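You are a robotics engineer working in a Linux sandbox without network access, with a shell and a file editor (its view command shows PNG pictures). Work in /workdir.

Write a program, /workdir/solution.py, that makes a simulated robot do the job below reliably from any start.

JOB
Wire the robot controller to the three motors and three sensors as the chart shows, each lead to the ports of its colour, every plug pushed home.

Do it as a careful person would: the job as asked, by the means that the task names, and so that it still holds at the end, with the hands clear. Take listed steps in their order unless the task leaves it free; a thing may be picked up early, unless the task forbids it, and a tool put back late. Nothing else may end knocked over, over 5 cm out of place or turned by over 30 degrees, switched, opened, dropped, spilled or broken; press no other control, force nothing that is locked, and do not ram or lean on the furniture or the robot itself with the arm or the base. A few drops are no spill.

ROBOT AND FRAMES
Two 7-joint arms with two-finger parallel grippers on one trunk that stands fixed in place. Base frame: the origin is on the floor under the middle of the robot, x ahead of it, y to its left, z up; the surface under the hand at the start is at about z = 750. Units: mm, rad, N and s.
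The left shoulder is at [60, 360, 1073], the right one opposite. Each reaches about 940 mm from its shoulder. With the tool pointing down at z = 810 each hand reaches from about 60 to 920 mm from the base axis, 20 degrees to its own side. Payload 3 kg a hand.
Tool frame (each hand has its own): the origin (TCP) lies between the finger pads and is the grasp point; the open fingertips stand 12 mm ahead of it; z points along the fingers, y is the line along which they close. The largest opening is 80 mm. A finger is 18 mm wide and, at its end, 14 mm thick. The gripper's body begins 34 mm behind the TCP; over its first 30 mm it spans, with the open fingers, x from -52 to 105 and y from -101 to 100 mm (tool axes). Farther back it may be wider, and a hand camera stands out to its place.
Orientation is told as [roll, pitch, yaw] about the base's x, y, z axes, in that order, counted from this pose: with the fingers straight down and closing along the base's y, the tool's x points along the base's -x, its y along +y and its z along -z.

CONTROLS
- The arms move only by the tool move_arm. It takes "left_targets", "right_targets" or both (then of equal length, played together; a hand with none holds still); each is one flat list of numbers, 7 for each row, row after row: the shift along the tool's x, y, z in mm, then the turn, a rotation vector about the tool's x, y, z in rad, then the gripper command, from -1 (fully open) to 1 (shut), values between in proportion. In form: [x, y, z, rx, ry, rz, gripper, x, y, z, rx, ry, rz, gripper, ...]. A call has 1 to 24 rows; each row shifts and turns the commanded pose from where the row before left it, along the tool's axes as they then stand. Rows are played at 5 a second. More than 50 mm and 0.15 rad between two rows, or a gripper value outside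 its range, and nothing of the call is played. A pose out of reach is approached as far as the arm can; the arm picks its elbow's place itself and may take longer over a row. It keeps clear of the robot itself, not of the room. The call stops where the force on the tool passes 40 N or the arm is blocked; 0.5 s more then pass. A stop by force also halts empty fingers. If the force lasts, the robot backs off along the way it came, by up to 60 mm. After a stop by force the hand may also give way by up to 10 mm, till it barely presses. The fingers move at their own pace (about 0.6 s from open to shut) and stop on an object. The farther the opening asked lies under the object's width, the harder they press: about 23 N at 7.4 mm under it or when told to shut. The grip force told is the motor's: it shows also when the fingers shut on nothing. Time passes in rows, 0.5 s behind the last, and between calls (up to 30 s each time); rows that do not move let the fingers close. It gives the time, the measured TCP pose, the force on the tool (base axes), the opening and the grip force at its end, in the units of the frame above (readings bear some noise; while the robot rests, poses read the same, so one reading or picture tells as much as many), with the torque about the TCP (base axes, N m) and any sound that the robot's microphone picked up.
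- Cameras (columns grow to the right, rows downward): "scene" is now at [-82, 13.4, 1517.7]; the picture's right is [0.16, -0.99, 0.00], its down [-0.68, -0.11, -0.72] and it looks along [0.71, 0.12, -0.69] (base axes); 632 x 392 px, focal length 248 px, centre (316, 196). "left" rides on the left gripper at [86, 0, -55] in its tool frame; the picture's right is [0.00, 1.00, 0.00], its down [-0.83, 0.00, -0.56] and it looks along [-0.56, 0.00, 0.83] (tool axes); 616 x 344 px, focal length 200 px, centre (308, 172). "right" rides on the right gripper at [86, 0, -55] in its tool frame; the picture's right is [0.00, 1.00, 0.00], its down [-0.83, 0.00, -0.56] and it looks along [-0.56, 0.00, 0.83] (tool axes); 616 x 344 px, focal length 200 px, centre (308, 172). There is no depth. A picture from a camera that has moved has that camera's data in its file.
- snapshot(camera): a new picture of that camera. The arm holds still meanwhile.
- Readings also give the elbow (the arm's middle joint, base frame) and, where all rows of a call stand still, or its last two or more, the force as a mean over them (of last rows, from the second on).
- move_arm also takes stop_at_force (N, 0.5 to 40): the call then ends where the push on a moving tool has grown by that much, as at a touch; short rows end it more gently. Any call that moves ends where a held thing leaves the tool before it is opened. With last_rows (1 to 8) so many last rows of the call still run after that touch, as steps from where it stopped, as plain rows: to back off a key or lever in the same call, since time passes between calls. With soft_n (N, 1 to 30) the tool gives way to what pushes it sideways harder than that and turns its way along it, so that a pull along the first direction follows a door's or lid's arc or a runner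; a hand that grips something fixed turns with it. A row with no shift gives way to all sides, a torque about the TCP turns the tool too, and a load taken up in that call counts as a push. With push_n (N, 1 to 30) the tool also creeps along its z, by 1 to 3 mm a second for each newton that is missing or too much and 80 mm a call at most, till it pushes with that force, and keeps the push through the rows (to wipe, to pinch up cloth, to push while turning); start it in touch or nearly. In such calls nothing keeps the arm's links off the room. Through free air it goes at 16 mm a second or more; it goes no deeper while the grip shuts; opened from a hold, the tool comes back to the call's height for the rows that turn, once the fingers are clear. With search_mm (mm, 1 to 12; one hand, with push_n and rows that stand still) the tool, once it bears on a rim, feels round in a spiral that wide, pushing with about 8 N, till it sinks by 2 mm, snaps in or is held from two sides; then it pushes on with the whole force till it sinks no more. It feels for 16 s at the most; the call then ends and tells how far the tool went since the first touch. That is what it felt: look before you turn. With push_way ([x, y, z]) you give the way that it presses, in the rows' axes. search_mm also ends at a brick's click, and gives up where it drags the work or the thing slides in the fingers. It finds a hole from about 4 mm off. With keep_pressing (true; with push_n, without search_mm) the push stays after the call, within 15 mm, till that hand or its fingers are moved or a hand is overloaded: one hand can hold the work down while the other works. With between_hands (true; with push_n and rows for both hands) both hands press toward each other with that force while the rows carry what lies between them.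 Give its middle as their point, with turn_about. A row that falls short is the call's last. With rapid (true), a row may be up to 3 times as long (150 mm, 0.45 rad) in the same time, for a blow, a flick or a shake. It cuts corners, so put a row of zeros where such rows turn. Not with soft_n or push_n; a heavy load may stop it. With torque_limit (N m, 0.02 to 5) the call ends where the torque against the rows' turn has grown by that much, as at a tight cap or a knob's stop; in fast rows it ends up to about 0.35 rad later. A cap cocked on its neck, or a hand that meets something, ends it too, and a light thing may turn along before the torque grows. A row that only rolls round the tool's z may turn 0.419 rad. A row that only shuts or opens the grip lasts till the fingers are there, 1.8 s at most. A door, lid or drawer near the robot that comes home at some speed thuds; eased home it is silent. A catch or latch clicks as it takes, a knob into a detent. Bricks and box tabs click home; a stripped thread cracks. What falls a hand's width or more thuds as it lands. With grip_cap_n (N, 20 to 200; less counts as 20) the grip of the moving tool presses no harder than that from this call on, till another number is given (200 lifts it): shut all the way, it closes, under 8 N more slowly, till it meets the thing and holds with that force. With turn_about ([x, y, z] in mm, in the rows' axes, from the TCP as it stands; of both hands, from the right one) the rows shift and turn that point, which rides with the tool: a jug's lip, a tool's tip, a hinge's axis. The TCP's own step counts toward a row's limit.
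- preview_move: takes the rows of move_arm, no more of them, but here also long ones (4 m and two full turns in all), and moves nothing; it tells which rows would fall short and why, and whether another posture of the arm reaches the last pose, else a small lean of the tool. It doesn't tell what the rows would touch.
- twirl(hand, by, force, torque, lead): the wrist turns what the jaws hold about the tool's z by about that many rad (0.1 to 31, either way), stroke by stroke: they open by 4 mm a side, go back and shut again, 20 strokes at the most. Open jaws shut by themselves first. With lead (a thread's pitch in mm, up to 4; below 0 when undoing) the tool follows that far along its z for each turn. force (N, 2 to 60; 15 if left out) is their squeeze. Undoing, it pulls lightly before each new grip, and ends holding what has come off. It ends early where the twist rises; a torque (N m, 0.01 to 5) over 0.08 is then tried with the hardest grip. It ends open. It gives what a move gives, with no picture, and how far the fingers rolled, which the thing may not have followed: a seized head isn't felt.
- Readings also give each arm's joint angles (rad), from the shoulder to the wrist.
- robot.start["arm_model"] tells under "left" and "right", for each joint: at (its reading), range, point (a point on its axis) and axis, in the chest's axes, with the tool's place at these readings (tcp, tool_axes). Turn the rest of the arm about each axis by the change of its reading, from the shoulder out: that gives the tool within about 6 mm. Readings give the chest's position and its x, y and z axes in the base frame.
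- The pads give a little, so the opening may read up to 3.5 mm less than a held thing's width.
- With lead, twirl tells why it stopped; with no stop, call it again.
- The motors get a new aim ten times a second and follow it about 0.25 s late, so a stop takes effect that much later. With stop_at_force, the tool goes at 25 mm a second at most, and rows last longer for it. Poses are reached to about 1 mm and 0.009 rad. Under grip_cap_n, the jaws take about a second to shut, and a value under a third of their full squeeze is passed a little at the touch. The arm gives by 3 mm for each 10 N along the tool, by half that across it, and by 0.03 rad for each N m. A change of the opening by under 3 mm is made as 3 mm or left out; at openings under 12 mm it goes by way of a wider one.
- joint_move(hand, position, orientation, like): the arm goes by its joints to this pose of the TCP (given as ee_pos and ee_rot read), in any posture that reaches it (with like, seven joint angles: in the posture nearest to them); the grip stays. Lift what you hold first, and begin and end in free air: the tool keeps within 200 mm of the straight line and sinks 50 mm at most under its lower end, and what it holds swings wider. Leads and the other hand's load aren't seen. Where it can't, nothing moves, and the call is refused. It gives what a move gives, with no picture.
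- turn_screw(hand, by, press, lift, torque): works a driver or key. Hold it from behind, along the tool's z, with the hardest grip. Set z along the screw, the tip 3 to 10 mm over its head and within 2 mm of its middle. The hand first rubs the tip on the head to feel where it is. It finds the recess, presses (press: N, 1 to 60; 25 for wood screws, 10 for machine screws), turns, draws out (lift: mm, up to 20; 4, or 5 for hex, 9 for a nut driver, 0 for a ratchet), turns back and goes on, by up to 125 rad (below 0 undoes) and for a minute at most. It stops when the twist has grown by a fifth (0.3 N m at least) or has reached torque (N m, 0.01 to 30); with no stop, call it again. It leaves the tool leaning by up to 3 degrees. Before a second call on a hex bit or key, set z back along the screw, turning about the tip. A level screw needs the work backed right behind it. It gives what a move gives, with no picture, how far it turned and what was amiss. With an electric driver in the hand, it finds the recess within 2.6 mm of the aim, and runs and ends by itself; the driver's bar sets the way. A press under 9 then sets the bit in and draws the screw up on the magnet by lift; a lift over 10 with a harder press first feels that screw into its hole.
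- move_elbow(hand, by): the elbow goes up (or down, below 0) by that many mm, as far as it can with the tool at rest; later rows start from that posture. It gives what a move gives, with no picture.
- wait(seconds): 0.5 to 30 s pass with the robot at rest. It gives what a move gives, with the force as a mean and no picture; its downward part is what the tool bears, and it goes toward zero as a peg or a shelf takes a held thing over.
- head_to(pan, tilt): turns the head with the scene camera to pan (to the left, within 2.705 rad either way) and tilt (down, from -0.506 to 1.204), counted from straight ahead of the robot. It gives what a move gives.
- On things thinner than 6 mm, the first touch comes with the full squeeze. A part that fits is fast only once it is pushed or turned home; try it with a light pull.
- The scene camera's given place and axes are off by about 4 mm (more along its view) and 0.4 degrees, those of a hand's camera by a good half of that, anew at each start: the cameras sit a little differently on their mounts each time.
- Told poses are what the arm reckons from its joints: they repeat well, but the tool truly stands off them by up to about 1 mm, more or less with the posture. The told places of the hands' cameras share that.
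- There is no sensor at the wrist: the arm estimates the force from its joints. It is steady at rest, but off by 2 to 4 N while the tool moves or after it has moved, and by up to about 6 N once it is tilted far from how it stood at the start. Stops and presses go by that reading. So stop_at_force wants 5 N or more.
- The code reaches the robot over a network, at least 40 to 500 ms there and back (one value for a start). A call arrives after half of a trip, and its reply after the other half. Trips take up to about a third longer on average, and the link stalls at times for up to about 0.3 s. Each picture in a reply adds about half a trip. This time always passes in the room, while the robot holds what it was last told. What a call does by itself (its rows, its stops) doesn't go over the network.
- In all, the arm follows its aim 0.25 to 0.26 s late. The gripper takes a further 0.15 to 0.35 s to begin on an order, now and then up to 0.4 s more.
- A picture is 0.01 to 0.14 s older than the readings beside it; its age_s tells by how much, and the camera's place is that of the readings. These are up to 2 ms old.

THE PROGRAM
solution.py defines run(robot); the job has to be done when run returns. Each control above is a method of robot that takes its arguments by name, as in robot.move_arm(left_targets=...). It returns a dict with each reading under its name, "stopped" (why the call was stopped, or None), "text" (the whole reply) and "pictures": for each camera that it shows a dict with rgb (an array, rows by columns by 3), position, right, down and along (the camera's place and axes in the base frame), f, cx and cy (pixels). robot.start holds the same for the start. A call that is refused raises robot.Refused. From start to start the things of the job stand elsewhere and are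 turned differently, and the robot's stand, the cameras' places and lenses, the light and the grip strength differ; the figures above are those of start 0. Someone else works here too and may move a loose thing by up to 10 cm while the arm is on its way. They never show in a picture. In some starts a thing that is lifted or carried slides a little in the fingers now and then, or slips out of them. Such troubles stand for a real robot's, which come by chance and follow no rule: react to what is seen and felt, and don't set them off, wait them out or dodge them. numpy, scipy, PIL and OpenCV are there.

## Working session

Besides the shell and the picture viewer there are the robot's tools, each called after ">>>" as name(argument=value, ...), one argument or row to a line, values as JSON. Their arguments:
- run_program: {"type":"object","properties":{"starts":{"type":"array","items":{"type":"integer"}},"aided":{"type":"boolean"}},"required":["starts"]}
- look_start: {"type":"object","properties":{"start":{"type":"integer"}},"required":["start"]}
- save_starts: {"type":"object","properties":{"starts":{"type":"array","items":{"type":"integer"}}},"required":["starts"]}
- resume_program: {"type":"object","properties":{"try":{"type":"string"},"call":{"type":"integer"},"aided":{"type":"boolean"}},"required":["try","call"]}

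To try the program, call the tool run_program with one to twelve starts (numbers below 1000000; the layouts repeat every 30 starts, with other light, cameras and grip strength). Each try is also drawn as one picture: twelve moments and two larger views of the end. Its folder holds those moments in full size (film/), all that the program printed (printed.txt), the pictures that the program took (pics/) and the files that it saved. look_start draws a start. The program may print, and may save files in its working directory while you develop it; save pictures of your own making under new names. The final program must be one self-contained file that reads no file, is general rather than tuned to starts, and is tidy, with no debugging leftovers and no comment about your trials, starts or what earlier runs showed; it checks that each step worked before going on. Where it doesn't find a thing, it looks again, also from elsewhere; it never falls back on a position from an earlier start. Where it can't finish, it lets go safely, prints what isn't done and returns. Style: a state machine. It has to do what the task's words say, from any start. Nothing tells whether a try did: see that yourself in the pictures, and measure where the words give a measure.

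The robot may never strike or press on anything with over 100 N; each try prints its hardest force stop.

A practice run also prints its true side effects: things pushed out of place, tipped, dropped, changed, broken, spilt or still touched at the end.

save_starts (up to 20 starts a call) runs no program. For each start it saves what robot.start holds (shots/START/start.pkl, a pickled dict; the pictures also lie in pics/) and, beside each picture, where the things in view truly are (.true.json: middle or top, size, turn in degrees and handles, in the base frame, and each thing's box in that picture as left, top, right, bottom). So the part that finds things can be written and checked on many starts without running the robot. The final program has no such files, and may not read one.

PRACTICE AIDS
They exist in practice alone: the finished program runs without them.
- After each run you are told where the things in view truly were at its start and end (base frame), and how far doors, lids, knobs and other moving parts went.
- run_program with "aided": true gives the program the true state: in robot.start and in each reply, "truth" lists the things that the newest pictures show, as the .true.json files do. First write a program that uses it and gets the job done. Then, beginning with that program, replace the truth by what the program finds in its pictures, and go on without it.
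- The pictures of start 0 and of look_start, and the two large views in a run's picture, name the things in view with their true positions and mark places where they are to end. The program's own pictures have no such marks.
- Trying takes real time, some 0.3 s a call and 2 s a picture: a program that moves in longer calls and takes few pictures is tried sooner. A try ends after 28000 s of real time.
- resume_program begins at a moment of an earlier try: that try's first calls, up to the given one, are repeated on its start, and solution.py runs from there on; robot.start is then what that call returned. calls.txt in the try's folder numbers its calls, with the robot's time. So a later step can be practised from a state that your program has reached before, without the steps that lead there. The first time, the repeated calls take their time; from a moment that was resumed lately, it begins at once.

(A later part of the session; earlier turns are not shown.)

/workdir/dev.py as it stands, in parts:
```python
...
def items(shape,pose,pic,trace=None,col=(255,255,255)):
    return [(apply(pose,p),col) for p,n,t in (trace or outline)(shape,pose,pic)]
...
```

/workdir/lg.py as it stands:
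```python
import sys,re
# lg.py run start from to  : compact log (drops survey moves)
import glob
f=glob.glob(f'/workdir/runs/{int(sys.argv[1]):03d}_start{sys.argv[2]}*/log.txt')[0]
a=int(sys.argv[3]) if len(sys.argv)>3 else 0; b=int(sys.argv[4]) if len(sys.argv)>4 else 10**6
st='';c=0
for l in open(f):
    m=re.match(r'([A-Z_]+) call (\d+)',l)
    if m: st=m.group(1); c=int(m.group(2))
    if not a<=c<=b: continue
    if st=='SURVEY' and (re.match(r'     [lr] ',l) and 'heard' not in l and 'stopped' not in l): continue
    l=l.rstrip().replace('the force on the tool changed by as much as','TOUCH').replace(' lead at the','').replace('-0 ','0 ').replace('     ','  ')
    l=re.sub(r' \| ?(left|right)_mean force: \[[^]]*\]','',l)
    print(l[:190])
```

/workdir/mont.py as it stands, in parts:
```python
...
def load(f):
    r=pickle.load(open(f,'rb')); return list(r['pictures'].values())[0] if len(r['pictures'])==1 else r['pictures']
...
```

View /workdir/v/a.png

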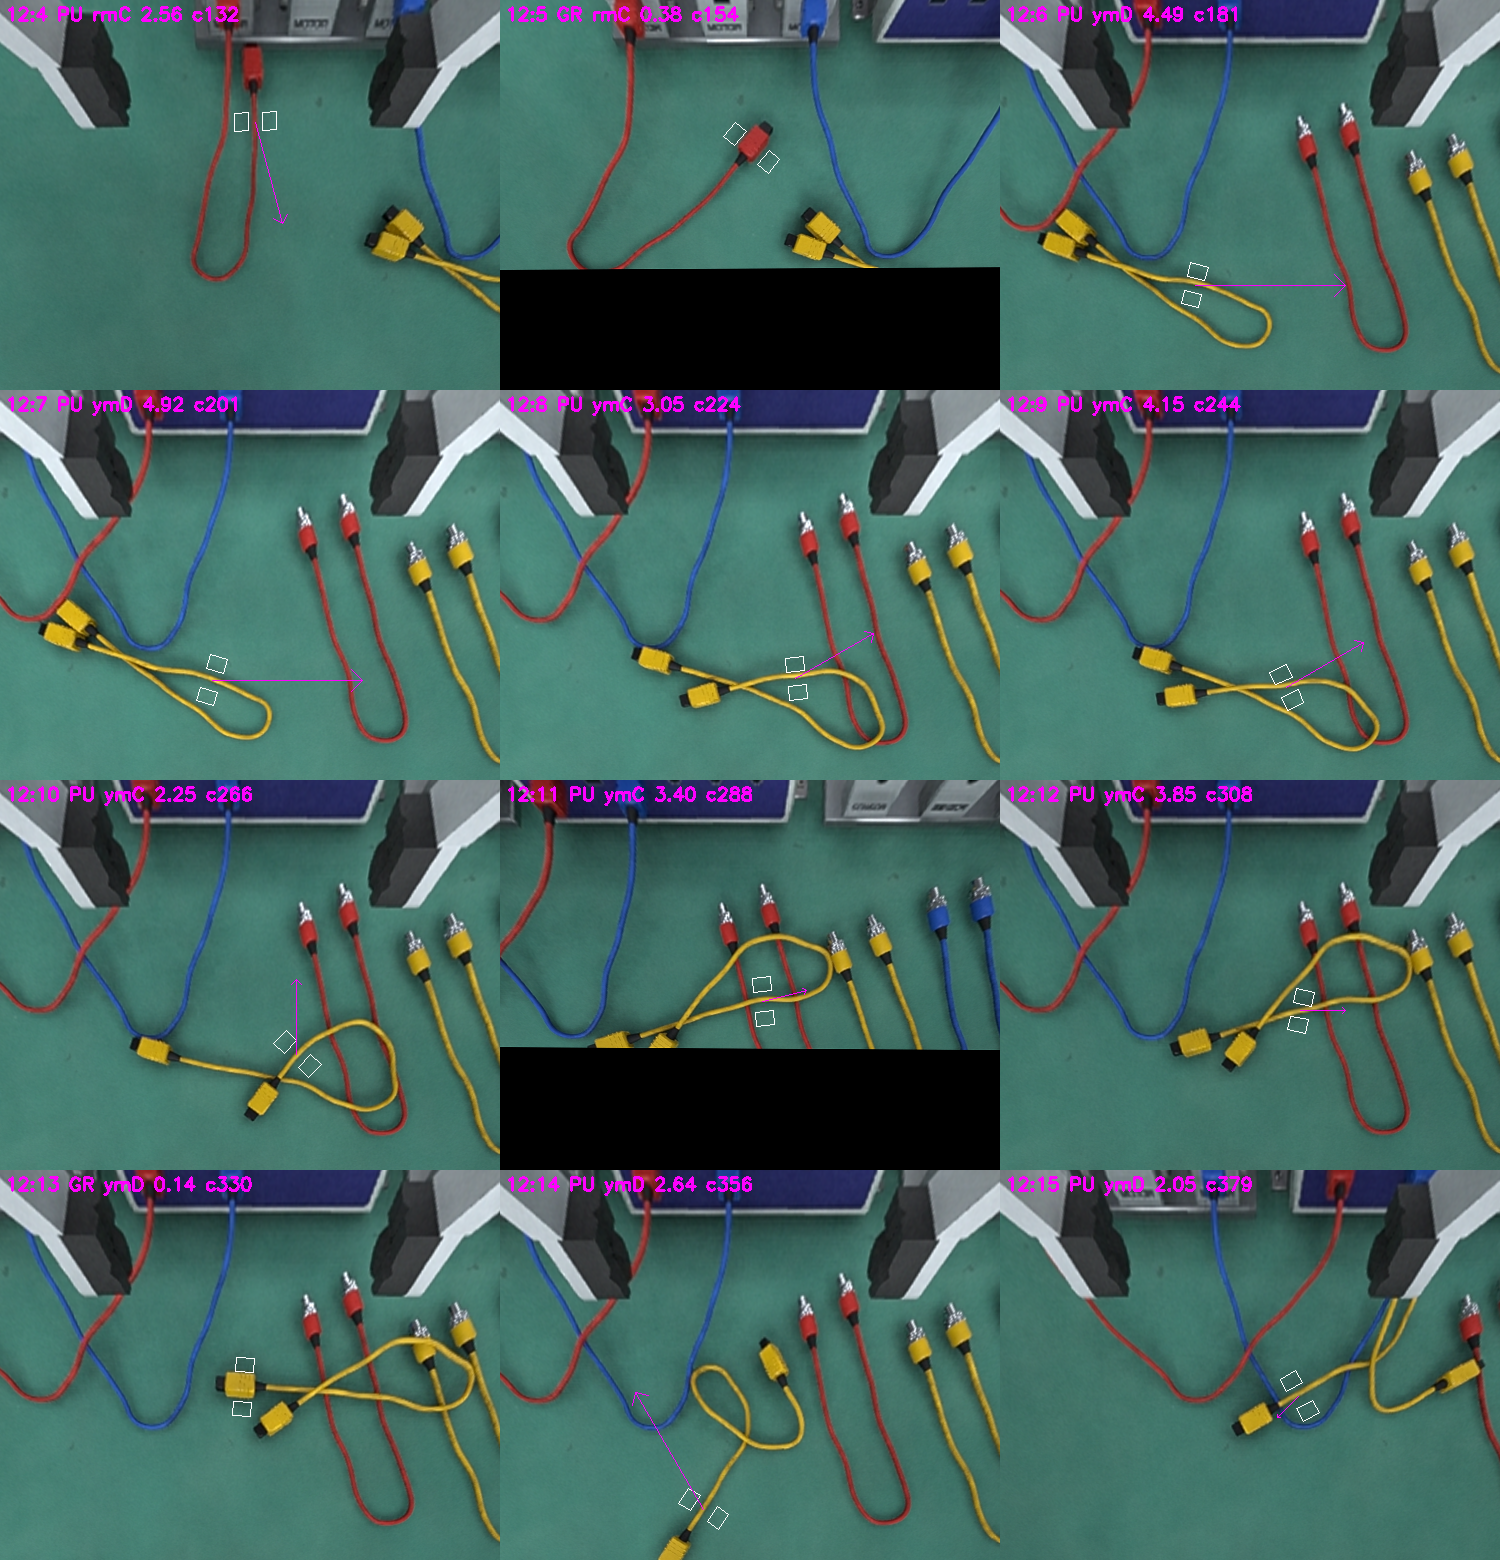

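```bash
cd /workdir; python lg.py 14 12 330 345 | grep -v "pic \|SURVEY\|CHOOSE" | cut -c1-150 | head -32; grep -A12 "GRASP call 4[0-9][0-9].*ymD" runs/014_start12/log.txt | cut -c1-150 | grep "pic\|GRASP"; python - <<'EOF'
import json,glob
for st in range(30):
    fs=sorted(glob.glob(f'/workdir/shots/{st}/pics/*scene*.true.json'))
    t=json.load(open(fs[0])); t=t['things'] if isinstance(t,dict) else t
    odd=[(x['name'],{k:v for k,v in x.items() if k not in('name','box','size','handles')}) for x in t if 'plug' in x['name'] and (abs(x.get('tilt',0))>12)]
    if odd: print(st,odd)
print(t[1])
EOF
```

```text
   option cover 0.0: ymD 0.14 l (570.9,-35.4,765.4|r0 p-18 y86) open 30.0
   option cover 0.0: ymC 0.65 l (539.5,-70.0,765.4|r0 p-18 y125) open 26.0
GRASP call 330 t 556.7 ymD 0.14 l (570.9,-35.4,765.4|r0 p-18 y86) open 30.0
  l 16r  -> (570.4,-34.6,821.7|r0 p-18 y86) F [-0.5  0.2  0.7] w 39.8 t 565.1
  fit yellow motor (570.7,-33.2,757.8|r-1 p-1 y87) score 0.77 moved [0.2 0.3 0.5]
  l 1r  -> (570.4,-36.1,814.9|r0 p-18 y87) F [-0.4  0.1  0.5] w 29.8 t 566.6
  l 6r 8 -> (570.2,-34.5,787.9|r0 p-18 y87) F [-1.5  0.1  1.9] w 29.8 t 568.3
  l 12r 8 -> (570.9,-35.0,764.8|r0 p-18 y87) F [-0.3  0.6  0.6] w 29.8 t 571.3
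  l 2r  -> (570.9,-35.0,764.9|r0 p-18 y87) F [-0.5  1.5  0.5] w 17.0 t 572.7
CARRY call 336 t 572.7
  l 22r 14 -> (696.7,220.8,801.9|r0 p-18 y0) F [-1.2  0.3  2.7] w 17.0 t 588.4
INSERT call 337 t 588.4
  fit yellow motor (697.1,221.0,794.8|r0 p-2 y0) score 0.88 moved [-1.1  0.   0.3]
  sight nose [-23.4   0.2   1.4] deg [-0.2 -2.1  0.2] port [746.6 220.7 794.4] held (0.9,-0.0,-7.1|r0 p-2 y0)
PUT_BACK call 338 t 588.4
  l 18r 14 -> (570.3,-34.4,830.7|r0 p-18 y86) F [-0.3  1.   0.5] w 17.0 t 601.9
  l 22r 8 -> (570.1,-35.1,768.5|r0 p-18 y86) F [-1.3  0.2  5.6] w 17.2 t 606.9
LET_GO call 340 t 606.9
  l 2r  -> (570.2,-35.2,768.7|r0 p-18 y86) F [-1.4 -0.2  1. ] w 30.0 t 608.5
  l 4r  -> (569.9,-34.4,821.0|r0 p-18 y86) F [-0.5 -0.3  0.6] w 30.0 t 609.9
   filled 101101000000 short [-0.3, -0.5, -0.6, -0.3] pics [118, 119, 120, 121, 122, 123, 124]
   plug ym (407.9,30.4,757.8|r-4 p-2 y147) 0.80
   plug ym (589.1,-68.4,760.6|r64 p1 y25) 0.74
   plug rs (631.9,-101.7,756.8|r-1 p1 y13) 0.67
   plug rs (654.1,-142.1,756.8|r2 p-1 y18) 0.65
   plug ys (609.2,-211.9,756.6|r-1 p-1 y23) 0.64
   plug ys (625.9,-250.7,756.4|r-1 p-1 y25) 0.62
GRASP call 423 t 731.3 ymD 0.00 l (524.9,130.1,765.4|r0 p-18 y109) open 30.0 
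     pic 146
     pic 147
0 [('red motor plug', {'centre': [732.0, 463.0, 757.0], 'yaw': -111.0, 'tilt': 90, 'foot_top_z': [750.0, 765.0]}), ('red motor plug', {'centre': [717.0, 422.0, 757.0], 'yaw': -111.0, 'tilt': 90, 'foot_top_z': [750.0, 765.0]}), ('yellow motor plug', {'centre': [685.0, 322.0, 757.0], 'yaw': -115.0, 'tilt': 90, 'foot_top_z': [750.0, 765.0]}), ('yellow motor plug', {'centre': [667.0, 282.0, 757.0], 'yaw': -115.0, 'tilt': 90, 'foot_top_z': [750.0, 765.0]}), ('blue motor plug', {'centre': [680.0, 180.0, 757.0], 'yaw': -115.0, 'tilt': 90, 'foot_top_z': [750.0, 765.0]}), ('blue motor plug', {'centre': [661.0, 140.0, 757.0], 'yaw': -115.0, 'tilt': 90, 'foot_top_z': [750.0, 765.0]}), ('red sensor plug', {'centre': [731.0, 85.0, 757.0], 'yaw': -73.0, 'tilt': 90, 'foot_top_z': [750.0, 765.0]}), ('red sensor plug', {'centre': [744.0, 43.0, 757.0], 'yaw': -73.0, 'tilt': 90, 'foot_top_z': [750.0, 765.0]}), ('yellow sensor plug', {'centre': [688.0, -56.0, 758.0], 'yaw': -66.0, 'tilt': 90, 'foot_top_z': [750.0, 765.0]}), ('yellow sensor plug', {'centre': [701.0, -93.0, 758.0], 'yaw': -70.0, 'tilt': 87, 'foot_top_z': [749.0, 767.0]})]
1 [('red motor plug', {'centre': [713.0, 352.0, 757.0], 'yaw': -109.0, 'tilt': 90, 'foot_top_z': [750.0, 765.0]}), ('red motor plug', {'centre': [699.0, 310.0, 757.0], 'yaw': -109.0, 'tilt': 90, 'foot_top_z': [750.0, 765.0]}), ('yellow motor plug', {'centre': [692.0, 251.0, 757.0], 'yaw': -119.0, 'tilt': 90, 'foot_top_z': [750.0, 765.0]}), ('yellow motor plug', {'centre': [670.0, 212.0, 757.0], 'yaw': -119.0, 'tilt': 90, 'foot_top_z': [750.0, 765.0]}), ('blue motor plug', {'centre': [740.0, 171.0, 757.0], 'yaw': -117.0, 'tilt': 90, 'foot_top_z': [750.0, 765.0]}), ('blue motor plug', {'centre': [720.0, 131.0, 757.0], 'yaw': -117.0, 'tilt':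 90, 'foot_top_z': [750.0, 765.0]}), ('red sensor plug', {'centre': [722.0, 77.0, 757.0], 'yaw': -85.0, 'tilt': 90, 'foot_top_z': [750.0, 765.0]}), ('red sensor plug', {'centre': [725.0, 34.0, 757.0], 'yaw': -85.0, 'tilt': 90, 'foot_top_z': [750.0, 765.0]}), ('yellow sensor plug', {'centre': [709.0, -36.0, 757.0], 'yaw': -73.0, 'tilt': 90, 'foot_top_z': [750.0, 765.0]}), ('yellow sensor plug', {'centre': [722.0, -78.0, 757.0], 'yaw': -73.0, 'tilt': 90, 'foot_top_z': [750.0, 765.0]})]
2 [('red motor plug', {'centre': [654.0, 339.0, 757.0], 'yaw': -92.0, 'tilt': 90, 'foot_top_z': [750.0, 765.0]}), ('red motor plug', {'centre': [646.0, 292.0, 758.0], 'yaw': -86.0, 'tilt': 90, 'foot_top_z': [750.0, 765.0]}), ('yellow motor plug', {'centre': [682.0, 234.0, 757.0], 'yaw': -108.0, 'tilt': 90, 'foot_top_z': [750.0, 765.0]}), ('yellow motor plug', {'centre': [671.0, 191.0, 757.0], 'yaw': -110.0, 'tilt': 90, 'foot_top_z': [750.0, 765.0]}), ('blue motor plug', {'centre': [670.0, 87.0, 757.0], 'yaw': -57.0, 'tilt': 90, 'foot_top_z': [750.0, 765.0]}), ('blue motor plug', {'centre': [686.0, 51.0, 759.0], 'yaw': -57.0, 'tilt': 86, 'foot_top_z': [749.0, 768.0]}), ('red sensor plug', {'centre': [643.0, 8.0, 758.0], 'yaw': -70.0, 'tilt': 89, 'foot_top_z': [750.0, 766.0]}), ('red sensor plug', {'centre': [657.0, -48.0, 758.0], 'yaw': -76.0, 'tilt': 89, 'foot_top_z': [750.0, 766.0]}), ('yellow sensor plug', {'centre': [748.0, -46.0, 757.0], 'yaw': -106.0, 'tilt': 90, 'foot_top_z': [750.0, 765.0]}), ('yellow sensor plug', {'centre': [737.0, -88.0, 757.0], 'yaw': -105.0, 'tilt': 90, 'foot_top_z': [750.0, 765.0]})]
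3 [('red motor plug', {'centre': [587.0, 234.0, 757.0], 'yaw': -88.0, 'tilt': 90, 'foot_top_z': [750.0, 765.0]}), ('red motor plug', {'centre': [588.0, 190.0, 757.0], 'yaw': -88.0, 'tilt': 90, 'foot_top_z': [750.0, 765.0]}), ('yellow motor plug', {'centre': [690.0, 164.0, 757.0], 'yaw': -102.0, 'tilt': 90, 'foot_top_z': [750.0, 765.0]}), ('yellow motor plug', {'centre': [680.0, 121.0, 757.0], 'yaw': -102.0, 'tilt': 90, 'foot_top_z': [750.0, 765.0]}), ('blue motor plug', {'centre': [698.0, 76.0, 757.0], 'yaw': -94.0, 'tilt': 90, 'foot_top_z': [750.0, 765.0]}), ('blue motor plug', {'centre': [694.0, 32.0, 757.0], 'yaw': -94.0, 'tilt': 90, 'foot_top_z': [750.0, 765.0]}), ('red sensor plug', {'centre': [658.0, -146.0, 757.0], 'yaw': -59.0, 'tilt': 90, 'foot_top_z': [750.0, 765.0]}), ('red sensor plug', {'centre': [681.0, -185.0, 758.0], 'yaw': -58.0, 'tilt': 90, 'foot_top_z': [749.0, 766.0]}), ('yellow sensor plug', {'centre': [661.0, -286.0, 757.0], 'yaw': -111.0, 'tilt': 90, 'foot_top_z': [750.0, 765.0]}), ('yellow sensor plug', {'centre': [637.0, -341.0, 757.0], 'yaw': -122.0, 'tilt': 90, 'foot_top_z': [750.0, 765.0]})]
4 [('red motor plug', {'centre': [733.0, 310.0, 757.0], 'yaw': -82.0, 'tilt': 90, 'foot_top_z': [750.0, 765.0]}), ('red motor plug', {'centre': [739.0, 267.0, 757.0], 'yaw': -82.0, 'tilt': 90, 'foot_top_z': [750.0, 765.0]}), ('yellow motor plug', {'centre': [676.0, 195.0, 757.0], 'yaw': -89.0, 'tilt': 90, 'foot_top_z': [750.0, 765.0]}), ('yellow motor plug', {'centre': [677.0, 151.0, 757.0], 'yaw': -89.0, 'tilt': 90, 'foot_top_z': [750.0, 765.0]}), ('blue motor plug', {'centre': [676.0, 43.0, 757.0], 'yaw': -82.0, 'tilt': 90, 'foot_top_z': [750.0, 765.0]}), ('blue motor plug', {'centre': [684.0, 0.0, 757.0], 'yaw': -83.0, 'tilt': 90, 'foot_top_z': [750.0,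 765.0]}), ('red sensor plug', {'centre': [665.0, -77.0, 757.0], 'yaw': -109.0, 'tilt': 90, 'foot_top_z': [750.0, 765.0]}), ('red sensor plug', {'centre': [653.0, -93.0, 757.0], 'yaw': -95.0, 'tilt': 90, 'foot_top_z': [750.0, 765.0]}), ('yellow sensor plug', {'centre': [607.0, -110.0, 757.0], 'yaw': -102.0, 'tilt': 90, 'foot_top_z': [750.0, 765.0]}), ('yellow sensor plug', {'centre': [597.0, -153.0, 757.0], 'yaw': -102.0, 'tilt': 90, 'foot_top_z': [750.0, 765.0]})]
5 [('red motor plug', {'centre': [729.0, 479.0, 757.0], 'yaw': -119.0, 'tilt': 90, 'foot_top_z': [750.0, 765.0]}), ('red motor plug', {'centre': [708.0, 440.0, 757.0], 'yaw': -119.0, 'tilt': 90, 'foot_top_z': [750.0, 765.0]}), ('yellow motor plug', {'centre': [669.0, 298.0, 757.0], 'yaw': -93.0, 'tilt': 90, 'foot_top_z': [750.0, 765.0]}), ('yellow motor plug', {'centre': [667.0, 254.0, 757.0], 'yaw': -93.0, 'tilt': 90, 'foot_top_z': [750.0, 765.0]}), ('blue motor plug', {'centre': [656.0, 175.0, 757.0], 'yaw': -82.0, 'tilt': 90, 'foot_top_z': [750.0, 765.0]}), ('blue motor plug', {'centre': [663.0, 132.0, 757.0], 'yaw': -82.0, 'tilt': 90, 'foot_top_z': [750.0, 765.0]}), ('red sensor plug', {'centre': [720.0, 65.0, 757.0], 'yaw': -96.0, 'tilt': 90, 'foot_top_z': [750.0, 765.0]}), ('red sensor plug', {'centre': [711.0, 22.0, 757.0], 'yaw': -92.0, 'tilt': 90, 'foot_top_z': [750.0, 765.0]}), ('yellow sensor plug', {'centre': [618.0, 63.0, 758.0], 'yaw': -74.0, 'tilt': 88, 'foot_top_z': [750.0, 766.0]}), ('yellow sensor plug', {'centre': [645.0, -5.0, 757.0], 'yaw': -84.0, 'tilt': 90, 'foot_top_z': [750.0, 765.0]})]
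6 [('red motor plug', {'centre': [646.0, 284.0, 757.0], 'yaw': -116.0, 'tilt': 90, 'foot_top_z': [750.0, 765.0]}), ('red motor plug', {'centre': [626.0, 244.0, 757.0], 'yaw': -116.0, 'tilt': 90, 'foot_top_z': [750.0, 765.0]}), ('yellow motor plug', {'centre': [577.0, 117.0, 757.0], 'yaw': -75.0, 'tilt': 90, 'foot_top_z': [750.0, 765.0]}), ('yellow motor plug', {'centre': [600.0, 73.0, 757.0], 'yaw': -76.0, 'tilt': 90, 'foot_top_z': [750.0, 765.0]}), ('blue motor plug', {'centre': [596.0, 3.0, 757.0], 'yaw': -106.0, 'tilt': 90, 'foot_top_z': [750.0, 765.0]}), ('blue motor plug', {'centre': [584.0, -38.0, 757.0], 'yaw': -104.0, 'tilt': 90, 'foot_top_z': [750.0, 765.0]}), ('red sensor plug', {'centre': [550.0, -116.0, 757.0], 'yaw': -90.0, 'tilt': 90, 'foot_top_z': [750.0, 765.0]}), ('red sensor plug', {'centre': [551.0, -160.0, 757.0], 'yaw': -92.0, 'tilt': 90, 'foot_top_z': [750.0, 765.0]}), ('yellow sensor plug', {'centre': [562.0, -217.0, 757.0], 'yaw': -112.0, 'tilt': 90, 'foot_top_z': [750.0, 765.0]}), ('yellow sensor plug', {'centre': [540.0, -252.0, 757.0], 'yaw': -114.0, 'tilt': 90, 'foot_top_z': [750.0, 765.0]})]
7 [('red motor plug', {'centre': [685.0, 340.0, 757.0], 'yaw': -86.0, 'tilt': 90, 'foot_top_z': [750.0, 765.0]}), ('red motor plug', {'centre': [688.0, 296.0, 757.0], 'yaw': -86.0, 'tilt': 90, 'foot_top_z': [750.0, 765.0]}), ('yellow motor plug', {'centre': [700.0, 228.0, 757.0], 'yaw': -101.0, 'tilt': 90, 'foot_top_z': [750.0, 765.0]}), ('yellow motor plug', {'centre': [691.0, 185.0, 757.0], 'yaw': -101.0, 'tilt': 90, 'foot_top_z': [750.0, 765.0]}), ('blue motor plug', {'centre': [751.0, 127.0, 757.0], 'yaw': -129.0, 'tilt': 90, 'foot_top_z': [750.0, 765.0]}), ('blue motor plug', {'centre': [723.0, 93.0, 757.0], 'yaw': -129.0, 'tilt': 90, 'foot_top_z': [750.0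, 765.0]}), ('red sensor plug', {'centre': [691.0, -42.0, 757.0], 'yaw': -86.0, 'tilt': 90, 'foot_top_z': [750.0, 765.0]}), ('red sensor plug', {'centre': [695.0, -85.0, 757.0], 'yaw': -86.0, 'tilt': 90, 'foot_top_z': [750.0, 765.0]}), ('yellow sensor plug', {'centre': [682.0, -186.0, 757.0], 'yaw': -97.0, 'tilt': 90, 'foot_top_z': [750.0, 765.0]}), ('yellow sensor plug', {'centre': [676.0, -229.0, 757.0], 'yaw': -97.0, 'tilt': 90, 'foot_top_z': [750.0, 765.0]})]
8 [('red motor plug', {'centre': [669.0, 353.0, 757.0], 'yaw': -70.0, 'tilt': 90, 'foot_top_z': [750.0, 765.0]}), ('red motor plug', {'centre': [677.0, 321.0, 757.0], 'yaw': -72.0, 'tilt': 90, 'foot_top_z': [750.0, 765.0]}), ('yellow motor plug', {'centre': [647.0, 238.0, 757.0], 'yaw': -102.0, 'tilt': 90, 'foot_top_z': [750.0, 765.0]}), ('yellow motor plug', {'centre': [642.0, 203.0, 757.0], 'yaw': -100.0, 'tilt': 90, 'foot_top_z': [750.0, 765.0]}), ('blue motor plug', {'centre': [619.0, 61.0, 757.0], 'yaw': -87.0, 'tilt': 90, 'foot_top_z': [750.0, 765.0]}), ('blue motor plug', {'centre': [624.0, 34.0, 757.0], 'yaw': -86.0, 'tilt': 90, 'foot_top_z': [750.0, 765.0]}), ('red sensor plug', {'centre': [697.0, -71.0, 757.0], 'yaw': -114.0, 'tilt': 90, 'foot_top_z': [750.0, 765.0]}), ('red sensor plug', {'centre': [678.0, -111.0, 757.0], 'yaw': -115.0, 'tilt': 90, 'foot_top_z': [750.0, 765.0]}), ('yellow sensor plug', {'centre': [595.0, -135.0, 757.0], 'yaw': -103.0, 'tilt': 90, 'foot_top_z': [750.0, 765.0]}), ('yellow sensor plug', {'centre': [585.0, -178.0, 757.0], 'yaw': -103.0, 'tilt': 90, 'foot_top_z': [750.0, 765.0]})]
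9 [('red motor plug', {'centre': [662.0, 260.0, 757.0], 'yaw': -111.0, 'tilt': 90, 'foot_top_z': [750.0, 765.0]}), ('red motor plug', {'centre': [646.0, 219.0, 757.0], 'yaw': -111.0, 'tilt': 90, 'foot_top_z': [750.0, 765.0]}), ('yellow motor plug', {'centre': [570.0, 70.0, 757.0], 'yaw': -81.0, 'tilt': 90, 'foot_top_z': [750.0, 765.0]}), ('yellow motor plug', {'centre': [577.0, 26.0, 757.0], 'yaw': -81.0, 'tilt': 90, 'foot_top_z': [750.0, 765.0]}), ('blue motor plug', {'centre': [682.0, 59.0, 757.0], 'yaw': -75.0, 'tilt': 90, 'foot_top_z': [750.0, 765.0]}), ('blue motor plug', {'centre': [693.0, 17.0, 757.0], 'yaw': -75.0, 'tilt': 90, 'foot_top_z': [750.0, 765.0]}), ('red sensor plug', {'centre': [674.0, -48.0, 757.0], 'yaw': -82.0, 'tilt': 90, 'foot_top_z': [750.0, 765.0]}), ('red sensor plug', {'centre': [680.0, -92.0, 757.0], 'yaw': -82.0, 'tilt': 90, 'foot_top_z': [750.0, 765.0]}), ('yellow sensor plug', {'centre': [610.0, -223.0, 757.0], 'yaw': -81.0, 'tilt': 90, 'foot_top_z': [750.0, 765.0]}), ('yellow sensor plug', {'centre': [617.0, -266.0, 757.0], 'yaw': -81.0, 'tilt': 90, 'foot_top_z': [750.0, 765.0]})]
10 [('red motor plug', {'centre': [579.0, 370.0, 757.0], 'yaw': -91.0, 'tilt': 90, 'foot_top_z': [750.0, 765.0]}), ('red motor plug', {'centre': [578.0, 326.0, 757.0], 'yaw': -91.0, 'tilt': 90, 'foot_top_z': [750.0, 765.0]}), ('yellow motor plug', {'centre': [680.0, 287.0, 757.0], 'yaw': -113.0, 'tilt': 90, 'foot_top_z': [750.0, 765.0]}), ('yellow motor plug', {'centre': [663.0, 247.0, 757.0], 'yaw': -113.0, 'tilt': 90, 'foot_top_z': [750.0, 765.0]}), ('blue motor plug', {'centre': [660.0, 203.0, 757.0], 'yaw': -90.0, 'tilt': 90, 'foot_top_z': [750.0, 765.0]}), ('blue motor plug', {'centre': [661.0, 159.0, 757.0], 'yaw': -90.0, 'tilt': 90, 'foot_top_z': [750.0,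 765.0]}), ('red sensor plug', {'centre': [680.0, 77.0, 757.0], 'yaw': -63.0, 'tilt': 90, 'foot_top_z': [750.0, 765.0]}), ('red sensor plug', {'centre': [700.0, 37.0, 757.0], 'yaw': -63.0, 'tilt': 90, 'foot_top_z': [750.0, 765.0]}), ('yellow sensor plug', {'centre': [597.0, -116.0, 757.0], 'yaw': -83.0, 'tilt': 90, 'foot_top_z': [750.0, 765.0]}), ('yellow sensor plug', {'centre': [603.0, -160.0, 757.0], 'yaw': -83.0, 'tilt': 90, 'foot_top_z': [750.0, 765.0]})]
11 [('red motor plug', {'centre': [595.0, 337.0, 757.0], 'yaw': -114.0, 'tilt': 90, 'foot_top_z': [750.0, 765.0]}), ('red motor plug', {'centre': [578.0, 297.0, 757.0], 'yaw': -114.0, 'tilt': 90, 'foot_top_z': [750.0, 765.0]}), ('yellow motor plug', {'centre': [659.0, 248.0, 757.0], 'yaw': -57.0, 'tilt': 90, 'foot_top_z': [750.0, 765.0]}), ('yellow motor plug', {'centre': [683.0, 212.0, 757.0], 'yaw': -57.0, 'tilt': 90, 'foot_top_z': [750.0, 765.0]}), ('blue motor plug', {'centre': [657.0, 113.0, 757.0], 'yaw': -74.0, 'tilt': 90, 'foot_top_z': [750.0, 765.0]}), ('blue motor plug', {'centre': [669.0, 71.0, 757.0], 'yaw': -74.0, 'tilt': 90, 'foot_top_z': [750.0, 765.0]}), ('red sensor plug', {'centre': [707.0, -14.0, 757.0], 'yaw': -94.0, 'tilt': 90, 'foot_top_z': [750.0, 765.0]}), ('red sensor plug', {'centre': [704.0, -58.0, 757.0], 'yaw': -94.0, 'tilt': 90, 'foot_top_z': [750.0, 765.0]}), ('yellow sensor plug', {'centre': [647.0, -112.0, 757.0], 'yaw': -74.0, 'tilt': 90, 'foot_top_z': [750.0, 765.0]}), ('yellow sensor plug', {'centre': [659.0, -154.0, 757.0], 'yaw': -74.0, 'tilt': 90, 'foot_top_z': [750.0, 765.0]})]
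< truncated lines 44-49 >
....0, 765.0]}), ('blue motor plug', {'centre': [693.0, 107.0, 757.0], 'yaw': -98.0, 'tilt': 90, 'foot_top_z': [750.0, 765.0]}), ('blue motor plug', {'centre': [687.0, 64.0, 757.0], 'yaw': -97.0, 'tilt': 90, 'foot_top_z': [750.0, 765.0]}), ('red sensor plug', {'centre': [601.0, 123.0, 758.0], 'yaw': -78.0, 'tilt': 87, 'foot_top_z': [749.0, 767.0]}), ('red sensor plug', {'centre': [611.0, 80.0, 757.0], 'yaw': -77.0, 'tilt': 90, 'foot_top_z': [750.0, 765.0]}), ('yellow sensor plug', {'centre': [612.0, -109.0, 757.0], 'yaw': -89.0, 'tilt': 90, 'foot_top_z': [750.0, 765.0]}), ('yellow sensor plug', {'centre': [613.0, -153.0, 757.0], 'yaw': -90.0, 'tilt': 90, 'foot_top_z': [750.0, 765.0]})]
18 [('red motor plug', {'centre': [602.0, 349.0, 757.0], 'yaw': -94.0, 'tilt': 90, 'foot_top_z': [750.0, 765.0]}), ('red motor plug', {'centre': [590.0, 328.0, 757.0], 'yaw': -89.0, 'tilt': 90, 'foot_top_z': [750.0, 765.0]}), ('yellow motor plug', {'centre': [678.0, 270.0, 757.0], 'yaw': -95.0, 'tilt': 90, 'foot_top_z': [750.0, 765.0]}), ('yellow motor plug', {'centre': [674.0, 226.0, 757.0], 'yaw': -100.0, 'tilt': 90, 'foot_top_z': [750.0, 765.0]}), ('blue motor plug', {'centre': [640.0, 152.0, 757.0], 'yaw': -74.0, 'tilt': 90, 'foot_top_z': [750.0, 765.0]}), ('blue motor plug', {'centre': [652.0, 110.0, 757.0], 'yaw': -74.0, 'tilt': 90, 'foot_top_z': [750.0, 765.0]}), ('red sensor plug', {'centre': [747.0, 92.0, 757.0], 'yaw': -117.0, 'tilt': 90, 'foot_top_z': [750.0, 765.0]}), ('red sensor plug', {'centre': [727.0, 53.0, 757.0], 'yaw': -117.0, 'tilt': 90, 'foot_top_z': [750.0, 765.0]}), ('yellow sensor plug', {'centre': [653.0, -17.0, 757.0], 'yaw': -87.0, 'tilt': 90, 'foot_top_z': [750.0, 765.0]}), ('yellow sensor plug', {'centre': [655.0, -61.0, 757.0], 'yaw':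 -87.0, 'tilt': 90, 'foot_top_z': [750.0, 765.0]})]
19 [('red motor plug', {'centre': [675.0, 207.0, 757.0], 'yaw': -122.0, 'tilt': 90, 'foot_top_z': [750.0, 765.0]}), ('red motor plug', {'centre': [652.0, 170.0, 757.0], 'yaw': -122.0, 'tilt': 90, 'foot_top_z': [750.0, 765.0]}), ('yellow motor plug', {'centre': [717.0, 105.0, 757.0], 'yaw': -68.0, 'tilt': 90, 'foot_top_z': [750.0, 765.0]}), ('yellow motor plug', {'centre': [734.0, 64.0, 757.0], 'yaw': -68.0, 'tilt': 90, 'foot_top_z': [750.0, 765.0]}), ('blue motor plug', {'centre': [696.0, -22.0, 757.0], 'yaw': -74.0, 'tilt': 90, 'foot_top_z': [750.0, 765.0]}), ('blue motor plug', {'centre': [708.0, -64.0, 757.0], 'yaw': -74.0, 'tilt': 90, 'foot_top_z': [750.0, 765.0]}), ('red sensor plug', {'centre': [652.0, -148.0, 757.0], 'yaw': -68.0, 'tilt': 90, 'foot_top_z': [750.0, 765.0]}), ('red sensor plug', {'centre': [665.0, -186.0, 757.0], 'yaw': -66.0, 'tilt': 90, 'foot_top_z': [750.0, 765.0]}), ('yellow sensor plug', {'centre': [620.0, -247.0, 758.0], 'yaw': -100.0, 'tilt': 87, 'foot_top_z': [749.0, 767.0]}), ('yellow sensor plug', {'centre': [608.0, -284.0, 757.0], 'yaw': -100.0, 'tilt': 90, 'foot_top_z': [750.0, 765.0]})]
20 [('red motor plug', {'centre': [623.0, 357.0, 757.0], 'yaw': -62.0, 'tilt': 90, 'foot_top_z': [750.0, 765.0]}), ('red motor plug', {'centre': [638.0, 315.0, 757.0], 'yaw': -63.0, 'tilt': 90, 'foot_top_z': [750.0, 765.0]}), ('yellow motor plug', {'centre': [659.0, 225.0, 757.0], 'yaw': -89.0, 'tilt': 90, 'foot_top_z': [750.0, 765.0]}), ('yellow motor plug', {'centre': [658.0, 182.0, 757.0], 'yaw': -93.0, 'tilt': 90, 'foot_top_z': [750.0, 765.0]}), ('blue motor plug', {'centre': [746.0, 139.0, 757.0], 'yaw': -103.0, 'tilt': 90, 'foot_top_z': [750.0, 765.0]}), ('blue motor plug', {'centre': [736.0, 96.0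, 757.0], 'yaw': -103.0, 'tilt': 90, 'foot_top_z': [750.0, 765.0]}), ('red sensor plug', {'centre': [674.0, -6.0, 757.0], 'yaw': -126.0, 'tilt': 90, 'foot_top_z': [750.0, 765.0]}), ('red sensor plug', {'centre': [648.0, -42.0, 757.0], 'yaw': -126.0, 'tilt': 90, 'foot_top_z': [750.0, 765.0]}), ('yellow sensor plug', {'centre': [636.0, -95.0, 757.0], 'yaw': -114.0, 'tilt': 90, 'foot_top_z': [750.0, 765.0]}), ('yellow sensor plug', {'centre': [617.0, -135.0, 757.0], 'yaw': -114.0, 'tilt': 90, 'foot_top_z': [750.0, 765.0]})]
21 [('red motor plug', {'centre': [721.0, 271.0, 757.0], 'yaw': -99.0, 'tilt': 90, 'foot_top_z': [750.0, 765.0]}), ('red motor plug', {'centre': [714.0, 228.0, 757.0], 'yaw': -99.0, 'tilt': 90, 'foot_top_z': [750.0, 765.0]}), ('yellow motor plug', {'centre': [716.0, 176.0, 757.0], 'yaw': -94.0, 'tilt': 90, 'foot_top_z': [750.0, 765.0]}), ('yellow motor plug', {'centre': [713.0, 133.0, 757.0], 'yaw': -94.0, 'tilt': 90, 'foot_top_z': [750.0, 765.0]}), ('blue motor plug', {'centre': [721.0, -1.0, 757.0], 'yaw': -104.0, 'tilt': 90, 'foot_top_z': [750.0, 765.0]}), ('blue motor plug', {'centre': [711.0, -44.0, 757.0], 'yaw': -104.0, 'tilt': 90, 'foot_top_z': [750.0, 765.0]}), ('red sensor plug', {'centre': [659.0, -127.0, 757.0], 'yaw': -61.0, 'tilt': 90, 'foot_top_z': [750.0, 765.0]}), ('red sensor plug', {'centre': [681.0, -166.0, 757.0], 'yaw': -61.0, 'tilt': 90, 'foot_top_z': [750.0, 765.0]}), ('yellow sensor plug', {'centre': [724.0, -276.0, 757.0], 'yaw': -82.0, 'tilt': 90, 'foot_top_z': [750.0, 765.0]}), ('yellow sensor plug', {'centre': [730.0, -320.0, 757.0], 'yaw': -82.0, 'tilt': 90, 'foot_top_z': [750.0, 765.0]})]
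22 [('red motor plug', {'centre': [703.0, 343.0, 757.0], 'yaw': -81.0, 'tilt': 90, 'foot_top_z': [750.0, 765.0]}), ('red motor plug', {'centre': [710.0, 299.0, 757.0], 'yaw': -81.0, 'tilt': 90, 'foot_top_z': [750.0, 765.0]}), ('yellow motor plug', {'centre': [630.0, 251.0, 757.0], 'yaw': -87.0, 'tilt': 90, 'foot_top_z': [750.0, 765.0]}), ('yellow motor plug', {'centre': [632.0, 207.0, 757.0], 'yaw': -87.0, 'tilt': 90, 'foot_top_z': [750.0, 765.0]}), ('blue motor plug', {'centre': [697.0, 158.0, 757.0], 'yaw': -70.0, 'tilt': 90, 'foot_top_z': [750.0, 765.0]}), ('blue motor plug', {'centre': [713.0, 117.0, 757.0], 'yaw': -70.0, 'tilt': 90, 'foot_top_z': [750.0, 765.0]}), ('red sensor plug', {'centre': [746.0, 11.0, 757.0], 'yaw': -74.0, 'tilt': 90, 'foot_top_z': [750.0, 765.0]}), ('red sensor plug', {'centre': [757.0, -28.0, 757.0], 'yaw': -76.0, 'tilt': 90, 'foot_top_z': [750.0, 765.0]}), ('yellow sensor plug', {'centre': [684.0, -81.0, 758.0], 'yaw': -117.0, 'tilt': 88, 'foot_top_z': [750.0, 766.0]}), ('yellow sensor plug', {'centre': [667.0, -114.0, 758.0], 'yaw': -118.0, 'tilt': 87, 'foot_top_z': [749.0, 767.0]})]
23 [('red motor plug', {'centre': [693.0, 313.0, 757.0], 'yaw': -111.0, 'tilt': 90, 'foot_top_z': [750.0, 765.0]}), ('red motor plug', {'centre': [677.0, 272.0, 757.0], 'yaw': -111.0, 'tilt': 90, 'foot_top_z': [750.0, 765.0]}), ('yellow motor plug', {'centre': [747.0, 142.0, 757.0], 'yaw': -76.0, 'tilt': 90, 'foot_top_z': [750.0, 765.0]}), ('yellow motor plug', {'centre': [758.0, 99.0, 757.0], 'yaw': -76.0, 'tilt': 90, 'foot_top_z': [750.0, 765.0]}), ('blue motor plug', {'centre': [688.0, 80.0, 757.0], 'yaw': -72.0, 'tilt': 90, 'foot_top_z': [750.0, 765.0]}), ('blue motor plug', {'centre': [702.0, 38.0, 757.0], 'yaw': -72.0, 'tilt': 90, 'foot_top_z': [750.0,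 765.0]}), ('red sensor plug', {'centre': [739.0, -32.0, 757.0], 'yaw': -87.0, 'tilt': 90, 'foot_top_z': [750.0, 765.0]}), ('red sensor plug', {'centre': [741.0, -76.0, 757.0], 'yaw': -87.0, 'tilt': 90, 'foot_top_z': [750.0, 765.0]}), ('yellow sensor plug', {'centre': [735.0, -149.0, 757.0], 'yaw': -98.0, 'tilt': 90, 'foot_top_z': [750.0, 765.0]}), ('yellow sensor plug', {'centre': [728.0, -192.0, 757.0], 'yaw': -98.0, 'tilt': 90, 'foot_top_z': [750.0, 765.0]})]
24 [('red motor plug', {'centre': [581.0, 350.0, 757.0], 'yaw': -75.0, 'tilt': 90, 'foot_top_z': [750.0, 765.0]}), ('red motor plug', {'centre': [592.0, 308.0, 757.0], 'yaw': -75.0, 'tilt': 90, 'foot_top_z': [750.0, 765.0]}), ('yellow motor plug', {'centre': [628.0, 243.0, 757.0], 'yaw': -78.0, 'tilt': 90, 'foot_top_z': [750.0, 765.0]}), ('yellow motor plug', {'centre': [630.0, 208.0, 757.0], 'yaw': -79.0, 'tilt': 90, 'foot_top_z': [750.0, 765.0]}), ('blue motor plug', {'centre': [652.0, 144.0, 757.0], 'yaw': -88.0, 'tilt': 90, 'foot_top_z': [750.0, 765.0]}), ('blue motor plug', {'centre': [649.0, 102.0, 757.0], 'yaw': -93.0, 'tilt': 90, 'foot_top_z': [750.0, 765.0]}), ('red sensor plug', {'centre': [534.0, -33.0, 757.0], 'yaw': -53.0, 'tilt': 90, 'foot_top_z': [750.0, 765.0]}), ('red sensor plug', {'centre': [560.0, -68.0, 757.0], 'yaw': -53.0, 'tilt': 90, 'foot_top_z': [750.0, 765.0]}), ('yellow sensor plug', {'centre': [633.0, -74.0, 757.0], 'yaw': -90.0, 'tilt': 90, 'foot_top_z': [750.0, 765.0]}), ('yellow sensor plug', {'centre': [633.0, -118.0, 757.0], 'yaw': -90.0, 'tilt': 90, 'foot_top_z': [750.0, 765.0]})]
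25 [('red motor plug', {'centre': [476.0, 186.0, 757.0], 'yaw': -67.0, 'tilt': 90, 'foot_top_z': [750.0, 765.0]}), ('red motor plug', {'centre': [494.0, 145.0, 757.0], 'yaw': -67.0, 'tilt': 90, 'foot_top_z': [750.0, 765.0]}), ('yellow motor plug', {'centre': [627.0, 129.0, 757.0], 'yaw': -122.0, 'tilt': 90, 'foot_top_z': [750.0, 765.0]}), ('yellow motor plug', {'centre': [603.0, 92.0, 757.0], 'yaw': -122.0, 'tilt': 90, 'foot_top_z': [750.0, 765.0]}), ('blue motor plug', {'centre': [574.0, -64.0, 757.0], 'yaw': -94.0, 'tilt': 90, 'foot_top_z': [750.0, 765.0]}), ('blue motor plug', {'centre': [571.0, -108.0, 757.0], 'yaw': -94.0, 'tilt': 90, 'foot_top_z': [750.0, 765.0]}), ('red sensor plug', {'centre': [656.0, -136.0, 757.0], 'yaw': -89.0, 'tilt': 90, 'foot_top_z': [750.0, 765.0]}), ('red sensor plug', {'centre': [657.0, -180.0, 757.0], 'yaw': -89.0, 'tilt': 90, 'foot_top_z': [750.0, 765.0]}), ('yellow sensor plug', {'centre': [558.0, -217.0, 757.0], 'yaw': -101.0, 'tilt': 90, 'foot_top_z': [750.0, 765.0]}), ('yellow sensor plug', {'centre': [550.0, -260.0, 757.0], 'yaw': -101.0, 'tilt': 90, 'foot_top_z': [750.0, 765.0]})]
26 [('red motor plug', {'centre': [573.0, 262.0, 757.0], 'yaw': -80.0, 'tilt': 90, 'foot_top_z': [750.0, 765.0]}), ('red motor plug', {'centre': [580.0, 219.0, 757.0], 'yaw': -80.0, 'tilt': 90, 'foot_top_z': [750.0, 765.0]}), ('yellow motor plug', {'centre': [589.0, 138.0, 757.0], 'yaw': -74.0, 'tilt': 90, 'foot_top_z': [750.0, 765.0]}), ('yellow motor plug', {'centre': [602.0, 96.0, 757.0], 'yaw': -74.0, 'tilt': 90, 'foot_top_z': [750.0, 765.0]}), ('blue motor plug', {'centre': [604.0, 11.0, 757.0], 'yaw': -72.0, 'tilt': 90, 'foot_top_z': [750.0, 765.0]}), ('blue motor plug', {'centre': [618.0, -31.0, 757.0], 'yaw': -72.0, 'tilt': 90, 'foot_top_z': [750.0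, 765.0]}), ('red sensor plug', {'centre': [619.0, -144.0, 757.0], 'yaw': -90.0, 'tilt': 90, 'foot_top_z': [750.0, 765.0]}), ('red sensor plug', {'centre': [619.0, -188.0, 757.0], 'yaw': -90.0, 'tilt': 90, 'foot_top_z': [750.0, 765.0]}), ('yellow sensor plug', {'centre': [601.0, -265.0, 757.0], 'yaw': -112.0, 'tilt': 90, 'foot_top_z': [750.0, 765.0]}), ('yellow sensor plug', {'centre': [588.0, -298.0, 757.0], 'yaw': -111.0, 'tilt': 90, 'foot_top_z': [750.0, 765.0]})]
27 [('red motor plug', {'centre': [539.0, 369.0, 757.0], 'yaw': -93.0, 'tilt': 90, 'foot_top_z': [750.0, 765.0]}), ('red motor plug', {'centre': [537.0, 325.0, 757.0], 'yaw': -93.0, 'tilt': 90, 'foot_top_z': [750.0, 765.0]}), ('yellow motor plug', {'centre': [649.0, 281.0, 757.0], 'yaw': -104.0, 'tilt': 90, 'foot_top_z': [750.0, 765.0]}), ('yellow motor plug', {'centre': [639.0, 238.0, 757.0], 'yaw': -104.0, 'tilt': 90, 'foot_top_z': [750.0, 765.0]}), ('blue motor plug', {'centre': [653.0, 150.0, 757.0], 'yaw': -94.0, 'tilt': 90, 'foot_top_z': [750.0, 765.0]}), ('blue motor plug', {'centre': [651.0, 106.0, 757.0], 'yaw': -94.0, 'tilt': 90, 'foot_top_z': [750.0, 765.0]}), ('red sensor plug', {'centre': [571.0, 69.0, 757.0], 'yaw': -98.0, 'tilt': 90, 'foot_top_z': [750.0, 765.0]}), ('red sensor plug', {'centre': [565.0, 25.0, 757.0], 'yaw': -98.0, 'tilt': 90, 'foot_top_z': [750.0, 765.0]}), ('yellow sensor plug', {'centre': [571.0, -120.0, 757.0], 'yaw': -91.0, 'tilt': 90, 'foot_top_z': [750.0, 765.0]}), ('yellow sensor plug', {'centre': [570.0, -164.0, 757.0], 'yaw': -91.0, 'tilt': 90, 'foot_top_z': [750.0, 765.0]})]
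28 [('red motor plug', {'centre': [707.0, 257.0, 757.0], 'yaw': -117.0, 'tilt': 90, 'foot_top_z': [750.0, 765.0]}), ('red motor plug', {'centre': [687.0, 218.0, 757.0], 'yaw': -117.0, 'tilt': 90, 'foot_top_z': [750.0, 765.0]}), ('yellow motor plug', {'centre': [646.0, 77.0, 757.0], 'yaw': -127.0, 'tilt': 90, 'foot_top_z': [750.0, 765.0]}), ('yellow motor plug', {'centre': [619.0, 42.0, 757.0], 'yaw': -127.0, 'tilt': 90, 'foot_top_z': [750.0, 765.0]}), ('blue motor plug', {'centre': [710.0, -38.0, 757.0], 'yaw': -123.0, 'tilt': 90, 'foot_top_z': [750.0, 765.0]}), ('blue motor plug', {'centre': [685.0, -75.0, 757.0], 'yaw': -123.0, 'tilt': 90, 'foot_top_z': [750.0, 765.0]}), ('red sensor plug', {'centre': [734.0, -157.0, 757.0], 'yaw': -99.0, 'tilt': 90, 'foot_top_z': [750.0, 765.0]}), ('red sensor plug', {'centre': [727.0, -201.0, 757.0], 'yaw': -99.0, 'tilt': 90, 'foot_top_z': [750.0, 765.0]}), ('yellow sensor plug', {'centre': [645.0, -212.0, 757.0], 'yaw': -78.0, 'tilt': 90, 'foot_top_z': [750.0, 765.0]}), ('yellow sensor plug', {'centre': [650.0, -227.0, 757.0], 'yaw': -73.0, 'tilt': 90, 'foot_top_z': [750.0, 765.0]})]
29 [('red motor plug', {'centre': [685.0, 461.0, 757.0], 'yaw': -63.0, 'tilt': 90, 'foot_top_z': [750.0, 765.0]}), ('red motor plug', {'centre': [705.0, 422.0, 757.0], 'yaw': -63.0, 'tilt': 90, 'foot_top_z': [750.0, 765.0]}), ('yellow motor plug', {'centre': [633.0, 263.0, 757.0], 'yaw': -94.0, 'tilt': 90, 'foot_top_z': [750.0, 765.0]}), ('yellow motor plug', {'centre': [634.0, 215.0, 757.0], 'yaw': -98.0, 'tilt': 90, 'foot_top_z': [750.0, 765.0]}), ('blue motor plug', {'centre': [732.0, 206.0, 757.0], 'yaw': -103.0, 'tilt': 90, 'foot_top_z': [750.0, 765.0]}), ('blue motor plug', {'centre': [706.0, 163.0, 757.0], 'yaw': -100.0, 'tilt': 90, 'foot_top_z':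 [750.0, 765.0]}), ('red sensor plug', {'centre': [722.0, 99.0, 757.0], 'yaw': -69.0, 'tilt': 90, 'foot_top_z': [750.0, 765.0]}), ('red sensor plug', {'centre': [738.0, 58.0, 757.0], 'yaw': -69.0, 'tilt': 90, 'foot_top_z': [750.0, 765.0]}), ('yellow sensor plug', {'centre': [686.0, -31.0, 757.0], 'yaw': -55.0, 'tilt': 90, 'foot_top_z': [750.0, 765.0]}), ('yellow sensor plug', {'centre': [711.0, -67.0, 757.0], 'yaw': -55.0, 'tilt': 90, 'foot_top_z': [750.0, 765.0]})]
{'name': 'red motor plug', 'centre': [685.0, 461.0, 757.0], 'size': [18.0, 15.0, 50.0], 'yaw': -63.0, 'tilt': 90, 'foot_top_z': [750.0, 765.0], 'box': [200, 188, 207, 197]}
```

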